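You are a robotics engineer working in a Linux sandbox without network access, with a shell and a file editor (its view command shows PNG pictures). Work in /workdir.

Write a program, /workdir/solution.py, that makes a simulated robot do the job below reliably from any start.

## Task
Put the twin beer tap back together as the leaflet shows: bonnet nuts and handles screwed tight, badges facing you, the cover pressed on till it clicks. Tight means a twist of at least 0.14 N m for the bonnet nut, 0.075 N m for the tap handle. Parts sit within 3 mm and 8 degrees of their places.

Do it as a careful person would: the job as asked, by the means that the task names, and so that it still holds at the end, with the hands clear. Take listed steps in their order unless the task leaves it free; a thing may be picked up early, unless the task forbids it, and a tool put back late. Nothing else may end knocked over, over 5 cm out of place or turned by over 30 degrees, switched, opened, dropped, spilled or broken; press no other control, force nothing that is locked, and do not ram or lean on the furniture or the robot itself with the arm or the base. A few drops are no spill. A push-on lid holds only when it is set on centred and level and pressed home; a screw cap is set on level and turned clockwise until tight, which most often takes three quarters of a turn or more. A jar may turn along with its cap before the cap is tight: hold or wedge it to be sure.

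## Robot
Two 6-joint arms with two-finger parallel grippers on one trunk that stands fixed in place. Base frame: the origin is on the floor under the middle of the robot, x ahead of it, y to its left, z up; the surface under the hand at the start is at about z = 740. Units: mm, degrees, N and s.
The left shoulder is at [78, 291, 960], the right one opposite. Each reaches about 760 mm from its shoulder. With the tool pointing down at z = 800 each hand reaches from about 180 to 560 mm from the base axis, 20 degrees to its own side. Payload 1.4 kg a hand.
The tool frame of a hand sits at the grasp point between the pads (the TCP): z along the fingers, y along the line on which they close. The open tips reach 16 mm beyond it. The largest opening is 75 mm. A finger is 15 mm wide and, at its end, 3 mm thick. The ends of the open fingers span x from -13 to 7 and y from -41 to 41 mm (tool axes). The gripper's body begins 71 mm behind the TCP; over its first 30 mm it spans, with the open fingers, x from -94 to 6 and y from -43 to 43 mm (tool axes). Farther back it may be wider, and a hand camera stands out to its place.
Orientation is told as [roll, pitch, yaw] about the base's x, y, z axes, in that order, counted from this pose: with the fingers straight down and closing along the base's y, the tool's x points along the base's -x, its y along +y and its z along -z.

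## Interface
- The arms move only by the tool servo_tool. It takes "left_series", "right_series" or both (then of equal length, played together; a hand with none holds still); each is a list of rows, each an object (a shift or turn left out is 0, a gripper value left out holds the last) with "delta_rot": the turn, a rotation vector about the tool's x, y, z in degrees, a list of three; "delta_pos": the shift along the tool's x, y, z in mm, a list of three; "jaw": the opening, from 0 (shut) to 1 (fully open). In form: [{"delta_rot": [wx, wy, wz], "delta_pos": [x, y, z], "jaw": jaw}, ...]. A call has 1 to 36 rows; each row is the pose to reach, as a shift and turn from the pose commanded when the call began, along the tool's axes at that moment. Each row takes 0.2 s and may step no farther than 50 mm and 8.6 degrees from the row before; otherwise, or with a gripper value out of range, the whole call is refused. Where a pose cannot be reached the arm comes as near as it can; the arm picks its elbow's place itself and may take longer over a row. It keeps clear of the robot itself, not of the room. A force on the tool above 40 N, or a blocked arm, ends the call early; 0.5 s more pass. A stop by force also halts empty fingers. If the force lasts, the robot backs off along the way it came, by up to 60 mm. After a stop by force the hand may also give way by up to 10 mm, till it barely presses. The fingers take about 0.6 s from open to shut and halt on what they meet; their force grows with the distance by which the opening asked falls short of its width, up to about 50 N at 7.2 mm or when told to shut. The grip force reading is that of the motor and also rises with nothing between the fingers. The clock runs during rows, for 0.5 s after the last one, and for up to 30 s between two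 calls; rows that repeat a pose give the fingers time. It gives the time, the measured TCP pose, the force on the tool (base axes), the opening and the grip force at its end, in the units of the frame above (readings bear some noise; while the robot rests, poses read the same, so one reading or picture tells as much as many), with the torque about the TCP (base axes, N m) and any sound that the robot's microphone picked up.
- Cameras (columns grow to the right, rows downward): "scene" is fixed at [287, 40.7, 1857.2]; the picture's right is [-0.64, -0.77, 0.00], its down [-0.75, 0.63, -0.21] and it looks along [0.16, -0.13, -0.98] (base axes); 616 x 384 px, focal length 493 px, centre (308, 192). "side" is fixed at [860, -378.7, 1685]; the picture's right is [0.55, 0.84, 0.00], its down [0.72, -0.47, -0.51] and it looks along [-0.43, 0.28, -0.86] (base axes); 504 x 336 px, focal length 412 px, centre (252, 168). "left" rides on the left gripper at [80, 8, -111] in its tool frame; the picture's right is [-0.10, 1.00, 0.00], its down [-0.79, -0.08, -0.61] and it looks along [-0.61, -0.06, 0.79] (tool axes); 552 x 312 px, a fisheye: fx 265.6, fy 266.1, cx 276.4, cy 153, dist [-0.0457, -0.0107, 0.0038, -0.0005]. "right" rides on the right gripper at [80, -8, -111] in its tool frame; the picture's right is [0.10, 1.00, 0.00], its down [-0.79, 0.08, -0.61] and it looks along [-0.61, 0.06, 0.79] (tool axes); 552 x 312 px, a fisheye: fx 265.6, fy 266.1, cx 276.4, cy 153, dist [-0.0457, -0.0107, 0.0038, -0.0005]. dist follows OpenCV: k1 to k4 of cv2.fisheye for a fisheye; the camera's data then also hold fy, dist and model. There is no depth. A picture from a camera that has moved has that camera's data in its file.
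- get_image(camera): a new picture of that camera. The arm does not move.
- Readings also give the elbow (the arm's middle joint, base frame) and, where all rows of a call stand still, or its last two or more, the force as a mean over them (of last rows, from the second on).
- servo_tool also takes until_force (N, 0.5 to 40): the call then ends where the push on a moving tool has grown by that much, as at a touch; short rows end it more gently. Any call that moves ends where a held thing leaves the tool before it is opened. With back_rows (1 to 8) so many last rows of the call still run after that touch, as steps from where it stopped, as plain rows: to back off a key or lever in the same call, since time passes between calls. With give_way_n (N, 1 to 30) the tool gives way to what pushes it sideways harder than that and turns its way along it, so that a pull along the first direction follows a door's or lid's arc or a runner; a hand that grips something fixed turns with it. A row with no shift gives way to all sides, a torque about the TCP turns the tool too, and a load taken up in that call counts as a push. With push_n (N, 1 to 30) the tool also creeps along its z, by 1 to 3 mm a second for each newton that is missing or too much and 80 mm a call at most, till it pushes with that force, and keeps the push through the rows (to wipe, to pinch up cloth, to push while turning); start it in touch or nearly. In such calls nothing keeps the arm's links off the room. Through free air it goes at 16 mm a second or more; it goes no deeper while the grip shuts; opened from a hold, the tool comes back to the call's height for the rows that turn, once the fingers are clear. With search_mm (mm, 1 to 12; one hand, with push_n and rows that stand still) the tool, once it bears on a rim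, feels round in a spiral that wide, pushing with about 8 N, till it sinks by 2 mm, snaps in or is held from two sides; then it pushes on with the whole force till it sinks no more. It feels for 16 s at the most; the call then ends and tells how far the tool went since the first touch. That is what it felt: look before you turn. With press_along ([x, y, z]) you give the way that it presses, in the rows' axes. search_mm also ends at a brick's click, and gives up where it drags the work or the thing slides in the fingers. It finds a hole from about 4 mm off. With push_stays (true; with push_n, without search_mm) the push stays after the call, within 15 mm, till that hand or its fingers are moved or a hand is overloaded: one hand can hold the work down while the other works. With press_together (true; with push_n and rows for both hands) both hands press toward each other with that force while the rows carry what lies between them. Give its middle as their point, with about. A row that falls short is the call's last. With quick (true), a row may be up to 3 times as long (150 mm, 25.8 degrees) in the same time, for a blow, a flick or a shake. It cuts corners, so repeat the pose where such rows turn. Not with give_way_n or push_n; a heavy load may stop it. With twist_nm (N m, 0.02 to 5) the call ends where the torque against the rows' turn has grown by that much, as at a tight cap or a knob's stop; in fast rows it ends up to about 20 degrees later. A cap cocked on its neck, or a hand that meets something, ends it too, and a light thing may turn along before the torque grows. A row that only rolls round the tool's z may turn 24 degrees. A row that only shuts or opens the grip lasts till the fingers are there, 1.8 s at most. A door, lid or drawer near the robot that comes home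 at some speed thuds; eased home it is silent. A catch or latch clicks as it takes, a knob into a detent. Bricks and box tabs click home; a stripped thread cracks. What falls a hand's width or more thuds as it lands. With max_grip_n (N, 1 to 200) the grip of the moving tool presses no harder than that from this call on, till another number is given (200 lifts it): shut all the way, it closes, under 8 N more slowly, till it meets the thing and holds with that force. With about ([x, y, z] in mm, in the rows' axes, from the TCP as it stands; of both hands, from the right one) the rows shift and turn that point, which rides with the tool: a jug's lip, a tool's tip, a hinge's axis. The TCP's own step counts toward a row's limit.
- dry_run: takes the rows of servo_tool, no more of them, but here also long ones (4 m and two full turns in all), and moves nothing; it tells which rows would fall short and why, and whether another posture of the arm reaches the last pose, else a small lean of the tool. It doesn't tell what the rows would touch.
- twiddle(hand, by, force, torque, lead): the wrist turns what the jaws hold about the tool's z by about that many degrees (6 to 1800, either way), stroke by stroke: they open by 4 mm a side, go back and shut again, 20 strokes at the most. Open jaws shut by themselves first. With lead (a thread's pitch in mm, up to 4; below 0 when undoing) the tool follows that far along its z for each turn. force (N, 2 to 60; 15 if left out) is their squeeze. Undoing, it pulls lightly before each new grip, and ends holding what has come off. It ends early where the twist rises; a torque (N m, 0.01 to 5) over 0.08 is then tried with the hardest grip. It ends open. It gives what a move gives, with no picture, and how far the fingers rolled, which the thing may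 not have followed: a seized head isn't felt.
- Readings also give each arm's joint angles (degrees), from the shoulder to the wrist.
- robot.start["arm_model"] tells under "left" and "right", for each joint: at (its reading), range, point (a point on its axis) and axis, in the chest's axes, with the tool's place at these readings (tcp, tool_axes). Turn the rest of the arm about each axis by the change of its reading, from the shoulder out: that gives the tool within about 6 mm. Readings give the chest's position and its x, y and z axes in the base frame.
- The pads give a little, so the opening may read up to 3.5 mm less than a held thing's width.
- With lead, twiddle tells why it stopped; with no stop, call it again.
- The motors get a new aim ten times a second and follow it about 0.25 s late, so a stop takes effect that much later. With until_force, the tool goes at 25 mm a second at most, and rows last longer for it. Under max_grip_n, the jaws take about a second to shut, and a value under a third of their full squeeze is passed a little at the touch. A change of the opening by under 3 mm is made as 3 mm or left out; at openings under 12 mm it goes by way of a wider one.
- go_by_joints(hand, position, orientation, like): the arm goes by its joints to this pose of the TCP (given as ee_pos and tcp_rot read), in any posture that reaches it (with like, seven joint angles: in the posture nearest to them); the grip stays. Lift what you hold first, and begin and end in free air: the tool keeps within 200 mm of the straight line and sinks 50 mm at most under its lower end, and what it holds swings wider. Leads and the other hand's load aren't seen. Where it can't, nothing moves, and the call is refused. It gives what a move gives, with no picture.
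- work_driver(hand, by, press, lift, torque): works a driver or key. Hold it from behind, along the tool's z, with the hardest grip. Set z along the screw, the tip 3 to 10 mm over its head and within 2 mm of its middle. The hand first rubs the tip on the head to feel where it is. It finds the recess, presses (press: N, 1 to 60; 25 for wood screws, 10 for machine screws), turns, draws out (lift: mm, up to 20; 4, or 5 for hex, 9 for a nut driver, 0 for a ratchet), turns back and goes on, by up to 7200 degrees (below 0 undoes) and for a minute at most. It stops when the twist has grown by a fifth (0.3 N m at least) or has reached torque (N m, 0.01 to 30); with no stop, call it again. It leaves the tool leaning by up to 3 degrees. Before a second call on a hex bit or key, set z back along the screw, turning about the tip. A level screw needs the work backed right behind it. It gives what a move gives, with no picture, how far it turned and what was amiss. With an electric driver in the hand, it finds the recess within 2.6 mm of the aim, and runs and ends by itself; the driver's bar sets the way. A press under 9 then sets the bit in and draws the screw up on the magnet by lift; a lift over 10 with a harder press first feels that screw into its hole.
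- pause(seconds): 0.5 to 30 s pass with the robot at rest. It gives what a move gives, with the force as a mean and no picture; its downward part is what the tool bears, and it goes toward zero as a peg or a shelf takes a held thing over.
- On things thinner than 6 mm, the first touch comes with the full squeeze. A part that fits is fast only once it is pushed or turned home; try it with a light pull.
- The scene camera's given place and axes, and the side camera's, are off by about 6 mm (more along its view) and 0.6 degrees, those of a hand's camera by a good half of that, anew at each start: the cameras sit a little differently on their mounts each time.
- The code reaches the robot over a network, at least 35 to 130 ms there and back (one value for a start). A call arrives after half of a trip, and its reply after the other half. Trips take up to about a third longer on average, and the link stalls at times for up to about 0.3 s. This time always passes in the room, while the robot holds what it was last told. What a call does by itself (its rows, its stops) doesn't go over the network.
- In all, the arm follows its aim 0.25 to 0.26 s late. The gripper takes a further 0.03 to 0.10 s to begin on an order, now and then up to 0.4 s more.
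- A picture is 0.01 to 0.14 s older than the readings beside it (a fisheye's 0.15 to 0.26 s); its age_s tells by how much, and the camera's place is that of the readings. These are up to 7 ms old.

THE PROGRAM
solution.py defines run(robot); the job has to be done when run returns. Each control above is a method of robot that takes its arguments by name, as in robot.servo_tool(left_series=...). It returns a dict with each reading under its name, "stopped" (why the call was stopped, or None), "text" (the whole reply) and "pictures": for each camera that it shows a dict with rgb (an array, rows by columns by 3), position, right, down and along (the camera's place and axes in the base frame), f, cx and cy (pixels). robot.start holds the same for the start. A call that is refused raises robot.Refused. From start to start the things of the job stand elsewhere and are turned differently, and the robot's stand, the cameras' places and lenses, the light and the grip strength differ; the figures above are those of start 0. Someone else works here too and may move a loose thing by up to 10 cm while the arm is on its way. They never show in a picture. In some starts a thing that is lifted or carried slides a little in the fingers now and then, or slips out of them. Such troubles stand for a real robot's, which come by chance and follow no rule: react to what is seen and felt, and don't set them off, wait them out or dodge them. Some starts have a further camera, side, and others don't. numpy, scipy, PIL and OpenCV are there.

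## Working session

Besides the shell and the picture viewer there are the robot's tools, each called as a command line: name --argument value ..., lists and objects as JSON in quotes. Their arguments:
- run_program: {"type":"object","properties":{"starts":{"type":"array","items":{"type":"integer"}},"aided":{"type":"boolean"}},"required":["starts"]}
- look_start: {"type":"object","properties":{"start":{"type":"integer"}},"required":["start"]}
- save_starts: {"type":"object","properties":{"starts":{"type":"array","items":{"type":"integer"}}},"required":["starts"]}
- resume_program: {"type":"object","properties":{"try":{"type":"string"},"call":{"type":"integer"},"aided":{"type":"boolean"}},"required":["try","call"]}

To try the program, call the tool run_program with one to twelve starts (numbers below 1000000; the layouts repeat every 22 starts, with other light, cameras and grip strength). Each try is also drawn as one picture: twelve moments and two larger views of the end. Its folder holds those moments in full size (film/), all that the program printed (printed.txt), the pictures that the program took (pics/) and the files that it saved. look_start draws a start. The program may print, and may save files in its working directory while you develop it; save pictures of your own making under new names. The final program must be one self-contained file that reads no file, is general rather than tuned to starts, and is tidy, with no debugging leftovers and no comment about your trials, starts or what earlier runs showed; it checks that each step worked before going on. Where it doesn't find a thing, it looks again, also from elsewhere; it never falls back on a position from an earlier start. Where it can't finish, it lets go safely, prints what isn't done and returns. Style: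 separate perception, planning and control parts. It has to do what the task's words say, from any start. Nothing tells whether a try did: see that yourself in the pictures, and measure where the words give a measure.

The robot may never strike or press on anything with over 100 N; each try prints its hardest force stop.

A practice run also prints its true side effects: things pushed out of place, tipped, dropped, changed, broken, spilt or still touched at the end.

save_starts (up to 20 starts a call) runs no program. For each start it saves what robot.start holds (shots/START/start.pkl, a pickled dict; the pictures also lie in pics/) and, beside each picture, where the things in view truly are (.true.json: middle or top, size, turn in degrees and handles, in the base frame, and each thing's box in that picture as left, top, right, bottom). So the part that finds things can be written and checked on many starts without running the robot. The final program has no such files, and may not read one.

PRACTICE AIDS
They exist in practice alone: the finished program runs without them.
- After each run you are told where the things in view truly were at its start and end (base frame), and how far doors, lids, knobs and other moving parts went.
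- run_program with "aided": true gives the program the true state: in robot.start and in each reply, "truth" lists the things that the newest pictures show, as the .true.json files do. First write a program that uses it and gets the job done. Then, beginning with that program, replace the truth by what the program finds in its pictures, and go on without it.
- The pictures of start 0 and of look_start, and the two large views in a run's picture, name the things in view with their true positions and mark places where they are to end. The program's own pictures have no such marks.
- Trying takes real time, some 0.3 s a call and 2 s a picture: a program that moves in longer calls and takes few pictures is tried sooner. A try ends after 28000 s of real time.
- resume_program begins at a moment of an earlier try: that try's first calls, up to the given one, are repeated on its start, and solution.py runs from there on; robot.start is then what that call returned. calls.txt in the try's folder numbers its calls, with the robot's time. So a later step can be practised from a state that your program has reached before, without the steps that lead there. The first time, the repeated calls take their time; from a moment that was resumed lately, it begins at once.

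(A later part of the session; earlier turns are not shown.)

```bash
cd /workdir; wc -l src/*.py; ls runs | tail -30
```

```text
   327 src/a_geometry.py
   149 src/b_models.py
   247 src/c_fit.py
   412 src/d_survey.py
   232 src/e_parts.py
   114 src/m_paths.py
   331 src/n_grasps.py
   156 src/p_arm.py
   206 src/q_cell.py
   241 src/r_carry.py
   128 src/s_fasten.py
   117 src/t_job.py
    18 src/z_run.py
  2678 total
046_start2
046_start9
047_start2
047_start9
048_start9
049_start9
050_start13
050_start14
050_start17
050_start2
050_start6
050_start9
051_start1
051_start18
051_start3
051_start7
052_start1
052_start10
052_start18
052_start4
052_start5
052_start6
053_start10
054_start10
055_start1
055_start12
055_start16
055_start18
055_start5
055_start7
```

```bash
cd /workdir; cat src/a_geometry.py src/b_models.py
```

```text
import itertools
import math
from contextlib import suppress
from functools import cached_property, lru_cache

import cv2
import numpy as np
from scipy.sparse.csgraph import dijkstra
from scipy.spatial import ConvexHull
from scipy.spatial.transform import Rotation

# ----------------------------------------------------------------------------
# Geometry: frames, the arms' kinematics, solids
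# ----------------------------------------------------------------------------

EX, EY, UP = np.eye(3)
TOOL_DOWN = np.diag([-1.0, 1.0, -1.0])
SIDES = ("left", "right")


def first(items):
    return items[0]


def unit(v):
    v = np.asarray(v, float)
    return v / (np.linalg.norm(v, axis=-1, keepdims=True) + 1e-12)


def norm(v):
    return float(np.linalg.norm(v))


def cross(a, b):
    return np.array([a[1] * b[2] - a[2] * b[1], a[2] * b[0] - a[0] * b[2], a[0] * b[1] - a[1] * b[0]])


def rotation(vector):
    """The matrix of a rotation vector given in degrees."""
    return cv2.Rodrigues(np.radians(np.asarray(vector, float)))[0]


def turn_of(matrix):
    """The rotation vector, in degrees, of a matrix."""
    return np.degrees(Rotation.from_matrix(matrix).as_rotvec())


def rx(a):
    c, s = math.cos(math.radians(a)), math.sin(math.radians(a))
    return np.array([[1, 0, 0], [0, c, -s], [0, s, c]])


def ry(a):
    c, s = math.cos(math.radians(a)), math.sin(math.radians(a))
    return np.array([[c, 0, s], [0, 1, 0], [-s, 0, c]])


def rz(a):
    c, s = math.cos(math.radians(a)), math.sin(math.radians(a))
    return np.array([[c, -s, 0], [s, c, 0], [0, 0, 1]])


def wrap(a):
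    return (a + 180.0) % 360.0 - 180.0


def heading(v):
    return math.degrees(math.atan2(v[1], v[0]))


def angle(a, b):
    return math.degrees(math.acos(max(-1.0, min(1.0, float(unit(a) @ unit(b))))))


def swing(a, b):
    """The shortest rotation that takes direction a to direction b."""
    axis = cross(unit(a), unit(b))
    if norm(axis) < 1e-6:
        axis = cross(a, EX if abs(unit(a)[0]) < 0.7 else EY)
    return rotation(unit(axis) * angle(a, b))


class Pose:
    """A place p and an orientation R; `a @ b` chains poses, `a(points)` maps points."""

    __slots__ = ("p", "R")

    def __init__(self, p=(0, 0, 0), R=np.eye(3)):
        self.p, self.R = np.array(p, float), R

    def __matmul__(self, other):
        return Pose(self.p + self.R @ other.p, self.R @ other.R)

    def __call__(self, points):
        return np.asarray(points, float) @ self.R.T + self.p

    @property
    def inv(self):
        return Pose(-self.R.T @ self.p, self.R.T)

    @property
    def axis(self):
        return self.R[:, 2]

    def shifted(self, shift):
        return Pose(self.p + shift, self.R)

    def turned(self, R, about=None):
        about = self.p if about is None else about
        return Pose(about + R @ (self.p - about), R @ self.R)

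    def toward(self, other, share):
        return Pose(self.p + share * (other.p - self.p), rotation(share * turn_of(other.R @ self.R.T)) @ self.R)


def leaning(yaw, lean):
    """Tool orientation that faces `yaw` and leans forward by `lean` from straight down."""
    return rz(yaw) @ ry(-lean) @ TOOL_DOWN


UPPER_ARM, FOREARM, FOREARM_BEND, WRIST, HAND, CRANK = 264.0, 252.25, 13.75, 73.8, 166.4, 44.0
JOINT_LOW = np.array([-148.0, -88.0, 20.0, -88.0, 2.0, -118.0])
JOINT_HIGH = np.array([173.0, 118.0, 175.0, 88.0, 178.0, 118.0])


def sign_of(side):
    return 1.0 if side == "left" else -1.0


def shoulder(side):
    return np.array([60.0, 300.0 * sign_of(side), 960.0])


def arm_chain(q, side):
    """The tool's pose and the points shoulder, elbow, wrist pitch, wrist yaw at joint angles q."""
    s = sign_of(side)
    H = rz(-s * q[0])
    pitch = q[1] + q[2] + q[3]
    points = [shoulder(side) + 20.0 * H[:, 0]]
    for length, a in ((UPPER_ARM, q[1]), (FOREARM, q[1] + q[2] - FOREARM_BEND), (WRIST, pitch)):
        points.append(points[-1] + length * (math.sin(math.radians(a)) * H[:, 0] + math.cos(math.radians(a)) * UP))
    R = H @ ry(pitch - 180) @ rx(s * (q[4] - 90)) @ TOOL_DOWN @ rz(-s * q[5])
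    return Pose(points[-1] + HAND * R[:, 2] + CRANK * R[:, 0], R), np.array(points)


def forward(q, side):
    return arm_chain(q, side)[0]


def inverse(pose, side):
    """Joint angles for a tool pose, or None if it is farther than the arm is long."""
    s = sign_of(side)
    w = pose.p - HAND * pose.R[:, 2] - CRANK * pose.R[:, 0] - shoulder(side)
    yaw = heading(w)
    M = rz(-yaw) @ pose.R
    pitch = math.atan2(M[0, 2], M[2, 2]) % (2 * math.pi)
    c, n = math.cos(pitch), math.sin(pitch)
    roll = math.atan2(n * M[2, 1] - c * M[0, 1], c * M[0, 0] - n * M[2, 0])
    out, up = math.hypot(w[0], w[1]) - 20.0 - WRIST * n, w[2] - WRIST * c
    cos_elbow = (out * out + up * up - UPPER_ARM ** 2 - FOREARM ** 2) / (2 * UPPER_ARM * FOREARM)
    if abs(cos_elbow) > 1:
        return None
    elbow = math.acos(cos_elbow)
    lift = math.atan2(out, up) - math.atan2(FOREARM * math.sin(elbow), UPPER_ARM + FOREARM * cos_elbow)
    sideways = math.asin(max(-1.0, min(1.0, M[1, 2])))
    q = np.degrees([0.0, lift, elbow, pitch - lift - elbow, s * sideways, -s * roll])
    return q + [-s * yaw, 0, FOREARM_BEND, -FOREARM_BEND, 90, 0]


def jacobian(q, side, point):
    """How a point that rides with the tool moves (mm) and how the tool turns (degrees) for each joint's degree."""
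    pose = forward(q, side)
    nudged = [forward(q + 0.01 * axis, side) for axis in np.eye(6)]
    return np.array([np.r_[n(point) - pose(point), turn_of(n.R @ pose.R.T)] for n in nudged]).T / 0.01


def joint_room(q):
    """Degrees left to the nearest joint limit."""
    return -99.0 if q is None else float(min((q - JOINT_LOW).min(), (JOINT_HIGH - q).min()))


def hull_planes(points):
    planes = ConvexHull(points).equations
    return planes[np.unique(planes.round(4), axis=0, return_index=True)[1]]


def circle(count):
    a = np.arange(count) * 2 * np.pi / count
    return np.stack([np.cos(a), np.sin(a), 0 * a], 1)


def line_points(a, b, step):
    count = max(1, round(norm(b - a) / step))
    return a + ((np.arange(count) + 0.5) / count)[:, None] * (b - a), np.tile(unit(b - a), (count, 1))


class Box:
    """A box between two corners; its edges show in pictures unless step is None."""

    def __init__(self, low, high, step=4.0, solid=True, top_only=False):
        low, high = np.minimum(low, high).astype(float), np.maximum(low, high).astype(float)
        corners = np.array([[x, y, z] for x in (low[0], high[0]) for y in (low[1], high[1]) for z in (low[2], high[2])])
        self.hulls = [corners] if solid else []
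        self.solids = [hull_planes(hull) for hull in self.hulls]
        lines = [line_points(corners[i], corners[i | bit], step) for i in range(8) for bit in (1, 2, 4)
                 if step and not i & bit and (i & 1 or not top_only)]
        self.lines = [np.concatenate(part) for part in zip(*lines)] if lines else [np.zeros((0, 3))] * 2

    def edges(self, eye):
        return self.lines


class Turned:
    """A turned solid. The profile's (radius, height) points run from the foot outward and up to the top."""

    def __init__(self, profile, pose=Pose(), step=2.5, smooth=(), solid=True):
        self.profile, self.pose, self.step = np.array(profile, float), pose, step
        self.runs = np.diff(self.profile, axis=0)
        self.normals = unit(self.runs[:, ::-1] * [1, -1])
        self.hulls = []
        if solid:
            rising = np.flatnonzero(self.runs[:, 1] > 0)
            for group in np.split(rising, np.flatnonzero(np.diff(rising) > 1) + 1):
                levels = self.profile[group[0]:group[-1] + 2]
                self.hulls.append(pose(np.concatenate([circle(12) * r + z * UP for r, z in levels])))
        self.solids = [hull_planes(hull) for hull in self.hulls]
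        rings = [(k, circle(max(12, round(2 * np.pi * self.profile[k, 0] / step))))
                 for k in range(1, len(self.profile) - 1)] if step else []
        self.index = np.concatenate([np.full(len(ring), k) for k, ring in rings] or [np.zeros(0, int)])
        self.outward = np.concatenate([ring for _, ring in rings] or [np.zeros((0, 3))])
        self.points = self.outward * self.profile[self.index, :1] + self.profile[self.index, 1:] * UP
        self.sharp = ~np.isin(self.index, smooth)

    def edges(self, eye):
        """Points and tangents of the creases and the outline as seen from `eye`."""
        if not self.step:
            return self.points, self.points
        eye = self.pose.inv(eye)
        sight = eye - self.points
        sight = np.stack([(sight * self.outward).sum(1), sight[:, 2]], 1)
        below = (sight * self.normals[self.index - 1]).sum(1) > 0
        above = (sight * self.normals[self.index]).sum(1) > 0
        keep = (below != above) | (below & above & self.sharp)
        points, tangents = [self.points[keep]], [self.outward[keep][:, [1, 0, 2]] * [-1, 1, 0]]
        distance, bearing = math.hypot(eye[0], eye[1]) + 1e-9, math.atan2(eye[1], eye[0])
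        for start, run, (nr, nz) in zip(self.profile, self.runs, self.normals):
            graze = (nr * start[0] - nz * (eye[2] - start[1])) / (nr * distance) if nr > 0.2 else 2.0
            if abs(graze) < 1 and norm(run) > 0.6 * self.step:
                for a in (bearing + math.acos(graze), bearing - math.acos(graze)):
                    plane = np.array([[math.cos(a), math.sin(a), 0], [0, 0, 1]])
                    line = line_points(start @ plane, (start + run) @ plane, self.step)
                    points.append(line[0])
                    tangents.append(line[1])
        return self.pose(np.concatenate(points)), np.concatenate(tangents) @ self.pose.R.T


def rod(radius, low, high, pose=Pose(), **options):
    return Turned([(0, low), (radius, low), (radius, high), (0, high)], pose, **options)


class Solids:
    """A set of convex solids, each given by its planes."""

    def __init__(self, solids):
        self.list = list(solids)
        self.planes = np.concatenate(self.list or [np.array([[0, 0, 1, 1e6]])]).astype(np.float32)
        self.starts = np.cumsum([0] + [len(s) for s in self.list[:-1]])

    def distance(self, points):
        """For each point, no more than its distance to the nearest solid; negative inside."""
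        if len(points) > 4000:
            return np.concatenate([self.distance(part) for part in np.array_split(points, len(points) // 2000)])
        heights = self.planes[:, :3] @ np.asarray(points, np.float32).T + self.planes[:, 3:]
        return np.maximum.reduceat(heights, self.starts, axis=0).min(0)

    def hide(self, points, eye, shrink=0.3):
        """Which points cannot be seen from `eye`."""
        at_point = self.planes[:, :3] @ np.asarray(points, np.float32).T + self.planes[:, 3:] + shrink
        at_eye = (self.planes[:, :3] @ np.asarray(eye, np.float32) + self.planes[:, 3] + shrink)[:, None]
        crossing = at_point / (at_point - at_eye + 1e-9)
        enter = np.where(at_point > 0, np.where(at_eye > 0, 2.0, crossing), 0.0)
        leave = np.where(at_eye > 0, crossing, 1.0)
        enter = np.maximum.reduceat(enter, self.starts, axis=0)
        return (enter < np.minimum(np.minimum.reduceat(leave, self.starts, axis=0), 1.0)).any(0)


def moved_solids(solids, pose):
    moved = []
    for planes in solids:
        normals = planes[:, :3] @ pose.R.T
        moved.append(np.column_stack([normals, planes[:, 3] - normals @ pose.p]))
    return moved


class Fixed:
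    """A shape as a piece of a larger one."""

    def __init__(self, shape, pose):
        self.shape, self.pose = shape, pose
        self.hulls, self.solids = [pose(hull) for hull in shape.hulls], moved_solids(shape.solids, pose)

    def edges(self, eye):
        points, tangents = self.shape.edges(self.pose, eye)
        return self.pose(points), tangents @ self.pose.R.T


class Shape:
    """A rigid thing made of boxes and turned solids."""

    def __init__(self, *pieces):
        self.pieces = pieces
        self.hulls = [hull for piece in pieces for hull in piece.hulls]
        self.solids = [solid for piece in pieces for solid in piece.solids]
        self.body = Solids(self.solids)
        corners = np.concatenate(self.hulls)
        self.middle = (corners.min(0) + corners.max(0)) / 2

    def edges(self, pose, eye):
        """The edge points and tangents, in the shape's own frame, that it does not hide itself."""
        eye = pose.inv(eye)
        points, tangents = (np.concatenate(part) for part in zip(*(piece.edges(eye) for piece in self.pieces)))
        seen = ~self.body.hide(points, eye)
        return points[seen], tangents[seen]

    def at(self, pose):
        """The planes of its solids when it has this pose."""
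        return moved_solids(self.solids, pose)


# ----------------------------------------------------------------------------
# Models: the tap, the boards, the parts and the hands (mm)
# ----------------------------------------------------------------------------

TABLE, PLATE_TOP, BOARD_TOP = 740.0, 6.0, 10.0
NECK_X, TAP_Y, NECK_TOP, BOSS_TOP, SOCKET_TOP = -75.0, 70.0, 98.0, 102.8, 102.2


def on_table(x, y, yaw):
    return Pose((x, y, TABLE), rz(yaw))


def tap_shape():
    """The bare tap. Its frame lies on the table under the brass boss; the spouts point along -x."""
    pieces = [Box((-56, -110, 0), (40, 110, PLATE_TOP - 0.4), 6, top_only=True),
              Turned([(0, -105), (19.9, -105), (23.8, -101), (23.8, 101), (19.9, 105), (0, 105)],
                     Pose((0, 0, 61.8), rx(90)), 5, smooth=(1, 4)),
              Turned([(21.7, 77), (21.7, 95.7), (17.2, 95.7)]),
              Turned([(17.2, 95.7), (17.2, BOSS_TOP), (0, BOSS_TOP)], step=2)]
    for s in (1, -1):
        y = s * TAP_Y
        barrel, neck = Pose((0, y, 61.8), ry(90)), Pose((NECK_X, y, 0))
        pieces += [Box((-20, s * 28.5, PLATE_TOP - 0.4), (20, s * 43.7, 47)),
                   Box((-8.9, y - 11.6, 62), (8.9, y + 11.6, SOCKET_TOP), 2.5),
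                   Box((-3.4, y - 6.6, SOCKET_TOP - 1), (3.4, y + 6.6, SOCKET_TOP), 2, solid=False, top_only=True),
                   Turned([(0, -39.2), (15, -39.2), (17.6, -36.6), (17.6, -10), (0, -10)], barrel, 4, smooth=(1,)),
                   Turned([(0, -101), (10.2, -101), (13.4, -97.8), (13.4, -10), (0, -10)], barrel, 3),
                   rod(6.5, -133, -100, barrel, step=None), rod(6, 14.6, 50, Pose((-127.2, y, 0)), step=4),
                   Turned([(12.3, 62), (12.3, 88.5), (0, 88.5)], neck, smooth=(1,)),
                   Turned([(12.3, 88.5), (12.8, 88.5), (12.8, NECK_TOP), (9.4, NECK_TOP), (9.4, 95)], neck, 2)]
    return Shape(*pieces)


def board_shape(s):
    """A parts board; s is 1 for the one on the left. The blocks stand on the far side, +x."""
    return Shape(Box((-75, -115, 0), (75, 115, BOARD_TOP), 7), Box((27, -14, BOARD_TOP), (53, 14, 38)),
                 Box((33.5, -75 * s - 15, BOARD_TOP), (46.5, -75 * s + 15, 26)),
                 rod(3, BOARD_TOP, 20, Pose((40, 75 * s, 0)), step=None))


TAP = tap_shape()
BOARDS = {"left": board_shape(1), "right": board_shape(-1)}
LEAFLET_FACE = Fixed(Shape(Box((0, -212, -2), (305, 212, 0), 5, top_only=True)), Pose(R=ry(-60)))
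LEAFLET = np.array([(x, y, z) for x, z in ((-4, 0), (150, 270), (190, 270), (190, 0)) for y in (-218, 218)])

OWN, OTHER, UNSURE, MIRROR = 1, -1, 0, 2


class Kind:
    """A kind of part. Its frame lies at its foot, with z along its axis."""

    either_way = False

    def __init__(self, name, shape, radius, height):
        self.name, self.shape, self.radius, self.height = name, shape, radius, height


class LooseKind(Kind):
    """A turned part that may lie anywhere. `looks` tells how each stretch of its profile shows `colour`."""

    def __init__(self, name, profile, looks, colour, count, smooth=(), either_way=False):
        body = Turned(profile, step=1.5, smooth=smooth)
        super().__init__(name, Shape(body), *body.profile.max(0))
        self.body, self.colour, self.count, self.either_way = body, colour, count, either_way
        self.spread = max(7.0, self.height / 5)
        step, patches = math.sqrt(self.radius * (self.radius + self.height) / 22), []
        for start, run, (outward, upward), look in zip(body.profile, body.runs, body.normals, looks):
            rows = max(1, round(norm(run) / step))
            for r, z in start + run * ((np.arange(rows) + 0.5) / rows)[:, None]:
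                ring = circle(max(6, round(2 * np.pi * r / step)))
                area = 2 * np.pi * r * norm(run) / rows / len(ring)
                patches += [np.r_[way * r + UP * (z - self.height / 2), way * outward + UP * upward, area, look] for way in ring]
        patches = np.array(patches, np.float32)
        self.points, self.normals, self.areas, self.looks = patches[:, :3], patches[:, 3:6], patches[:, 6], patches[:, 7]

    def radius_at(self, z):
        outer = self.body.profile[self.body.profile[:, 0] > 0.6 * self.radius]
        return float(np.interp(z, outer[:, 1], outer[:, 0]))


COVER = LooseKind("cover", [(0, 0), (21.8, 0), (21.8, 10.8), (18.8, 14), (0, 14)], [OWN] * 4, "grey", 1)
SEAT_RING = LooseKind("seat ring", [(0, 0), (5.3, 0), (8.9, 0), (8.9, 11.8), (5.3, 11.8), (0, 11.8)],
                      [UNSURE, OWN, OWN, OWN, UNSURE], "white", 2, either_way=True)
FRICTION_RING = LooseKind("friction ring", [(0, 0), (7.3, 0), (10.3, 0), (10.3, 8.5), (4.3, 8.5), (0, 8.5)],
                          [UNSURE, OWN, OWN, OWN, UNSURE], "red", 2)
NUT = LooseKind("bonnet nut", [(0, 0), (13.7, 0), (17, 0), (17, 32.8), (15, 35), (5, 35), (0, 35)],
                [OWN, MIRROR, MIRROR, MIRROR, MIRROR, UNSURE], "grey", 2)
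HANDLE = LooseKind("handle", [(0, 0), (4.3, 0), (8.15, 0), (8.15, 16.5), (7.6, 16.5), (11.25, 81), (7, 85), (0, 86)],
                   [UNSURE, UNSURE, OTHER, UNSURE, OWN, OWN, OWN], "black", 2, smooth=(4, 5, 6))
LOOSE_KINDS = (COVER, SEAT_RING, FRICTION_RING, NUT, HANDLE)
LEVER = Kind("ball lever", Shape(Box((-5, -2.2, 0), (5, 2.2, 25), 1.5),
                                 Turned([(0, 24), (6, 24), (7, 28), (9, 28), (9, 32), (3.5, 32), (3.5, 60), (3.9, 60), (3.9, 71), (3, 72),
                                         (0, 72)], step=1.5, smooth=(1, 2, 6, 7, 8))), 9, 72)
BADGE = Kind("badge", Shape(Box((-2.5, -6, 0), (2.5, 6, 18), 1.0),
                            rod(25, -4, 4, Pose((0, 0, 42), ry(90)), step=2.0)), 25, 67)


def racked(kind, side):
    """Where a lever or a badge stands on its board."""
    return Pose((40, 0, 12)) if kind is LEVER else Pose((40, -75 * sign_of(side), BOARD_TOP))


SEAT_HEIGHTS = {COVER: 96.0, SEAT_RING: 93.2, LEVER: 79.2, FRICTION_RING: 113.8, NUT: 92.0, HANDLE: 139.0, BADGE: 86.5}
STEM_TOP, BALL = SEAT_HEIGHTS[LEVER] + LEVER.height, np.array([0.0, 0.0, 29.0])
ENTRY_HEIGHTS = {COVER: BOSS_TOP, SEAT_RING: NECK_TOP, LEVER: SEAT_HEIGHTS[SEAT_RING] + SEAT_RING.height,
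                 FRICTION_RING: STEM_TOP, NUT: STEM_TOP, HANDLE: STEM_TOP, BADGE: SOCKET_TOP}
ENTRY_TILTS = {COVER: -5.0, SEAT_RING: 8.0, LEVER: 8.0}
THREAD_LENGTH, THREAD_PITCH, LEVER_PLAY = 4.2, 1.4, 14.0


def seat_of(kind, side):
    """Where a part belongs, in the tap's frame."""
    y = 0.0 if kind is COVER else TAP_Y * sign_of(side)
    return Pose((0.0 if kind in (COVER, BADGE) else NECK_X, y, SEAT_HEIGHTS[kind]))


FINGER_TIP, PADS = 16.3, np.array([0.0, 0.0, 9.0])
FINGER_BACK = np.array([[5.9, 3.3, 16.3], [6.0, 3.9, 10.4], [6.2, 5.3, 2.4], [6.3, 6.5, -5.6], [6.5, 8.1, -13.6],
                        [6.7, 12.1, -23.6], [6.9, 16.0, -33.6], [7.1, 19.9, -43.6]])
FINGER_SLOPE = np.array([[-6.2, -0.4, 10.4], [-15.5, 0.0, 2.4], [-24.8, 0.5, -8.6], [-37.4, 1.3, -23.6],
                         [-50.2, 2.0, -38.6]])
FINGER_LEVELS = np.array([[16.3, -4.0, 6.0, 3.3], [2.4, -15.5, 6.2, 5.3], [-13.6, -29.0, 6.5, 8.1],
                          [-43.6, -55.0, 7.0, 20.0], [-71.0, -85.0, 7.0, 25.0]])


def finger_outline(width):
    """Edge points and tangents of both fingers that show in the hand's own camera."""
    lines = []
    for chain in (FINGER_BACK, FINGER_SLOPE, np.array([[5.9, 0.0, FINGER_TIP], [5.9, 3.0, FINGER_TIP]])):
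        for s in (1, -1):
            corners = (chain + [0, width / 2, 0]) * [1, s, 1]
            lines += [line_points(a, b, min(2.0, norm(b - a) / 3)) for a, b in zip(corners, corners[1:])]
    return [np.concatenate(part) for part in zip(*lines)]


def finger_corners(level, width, s):
    z, slope, back, thick = level
    return [(x, s * (width / 2 + y), z) for x, y in ((slope, 0), (back, 0), (back, thick), (slope, 0.6 * thick))]


def hand_solids(width):
    """The fingers and the palm in the tool frame."""
    solids = Box((-94, -50, -101), (8, 50, -69)).solids
    for s in (1, -1):
        for a, b in zip(FINGER_LEVELS, FINGER_LEVELS[1:]):
            solids.append(hull_planes(np.array(finger_corners(a, width, s) + finger_corners(b, width, s))))
    return solids
```

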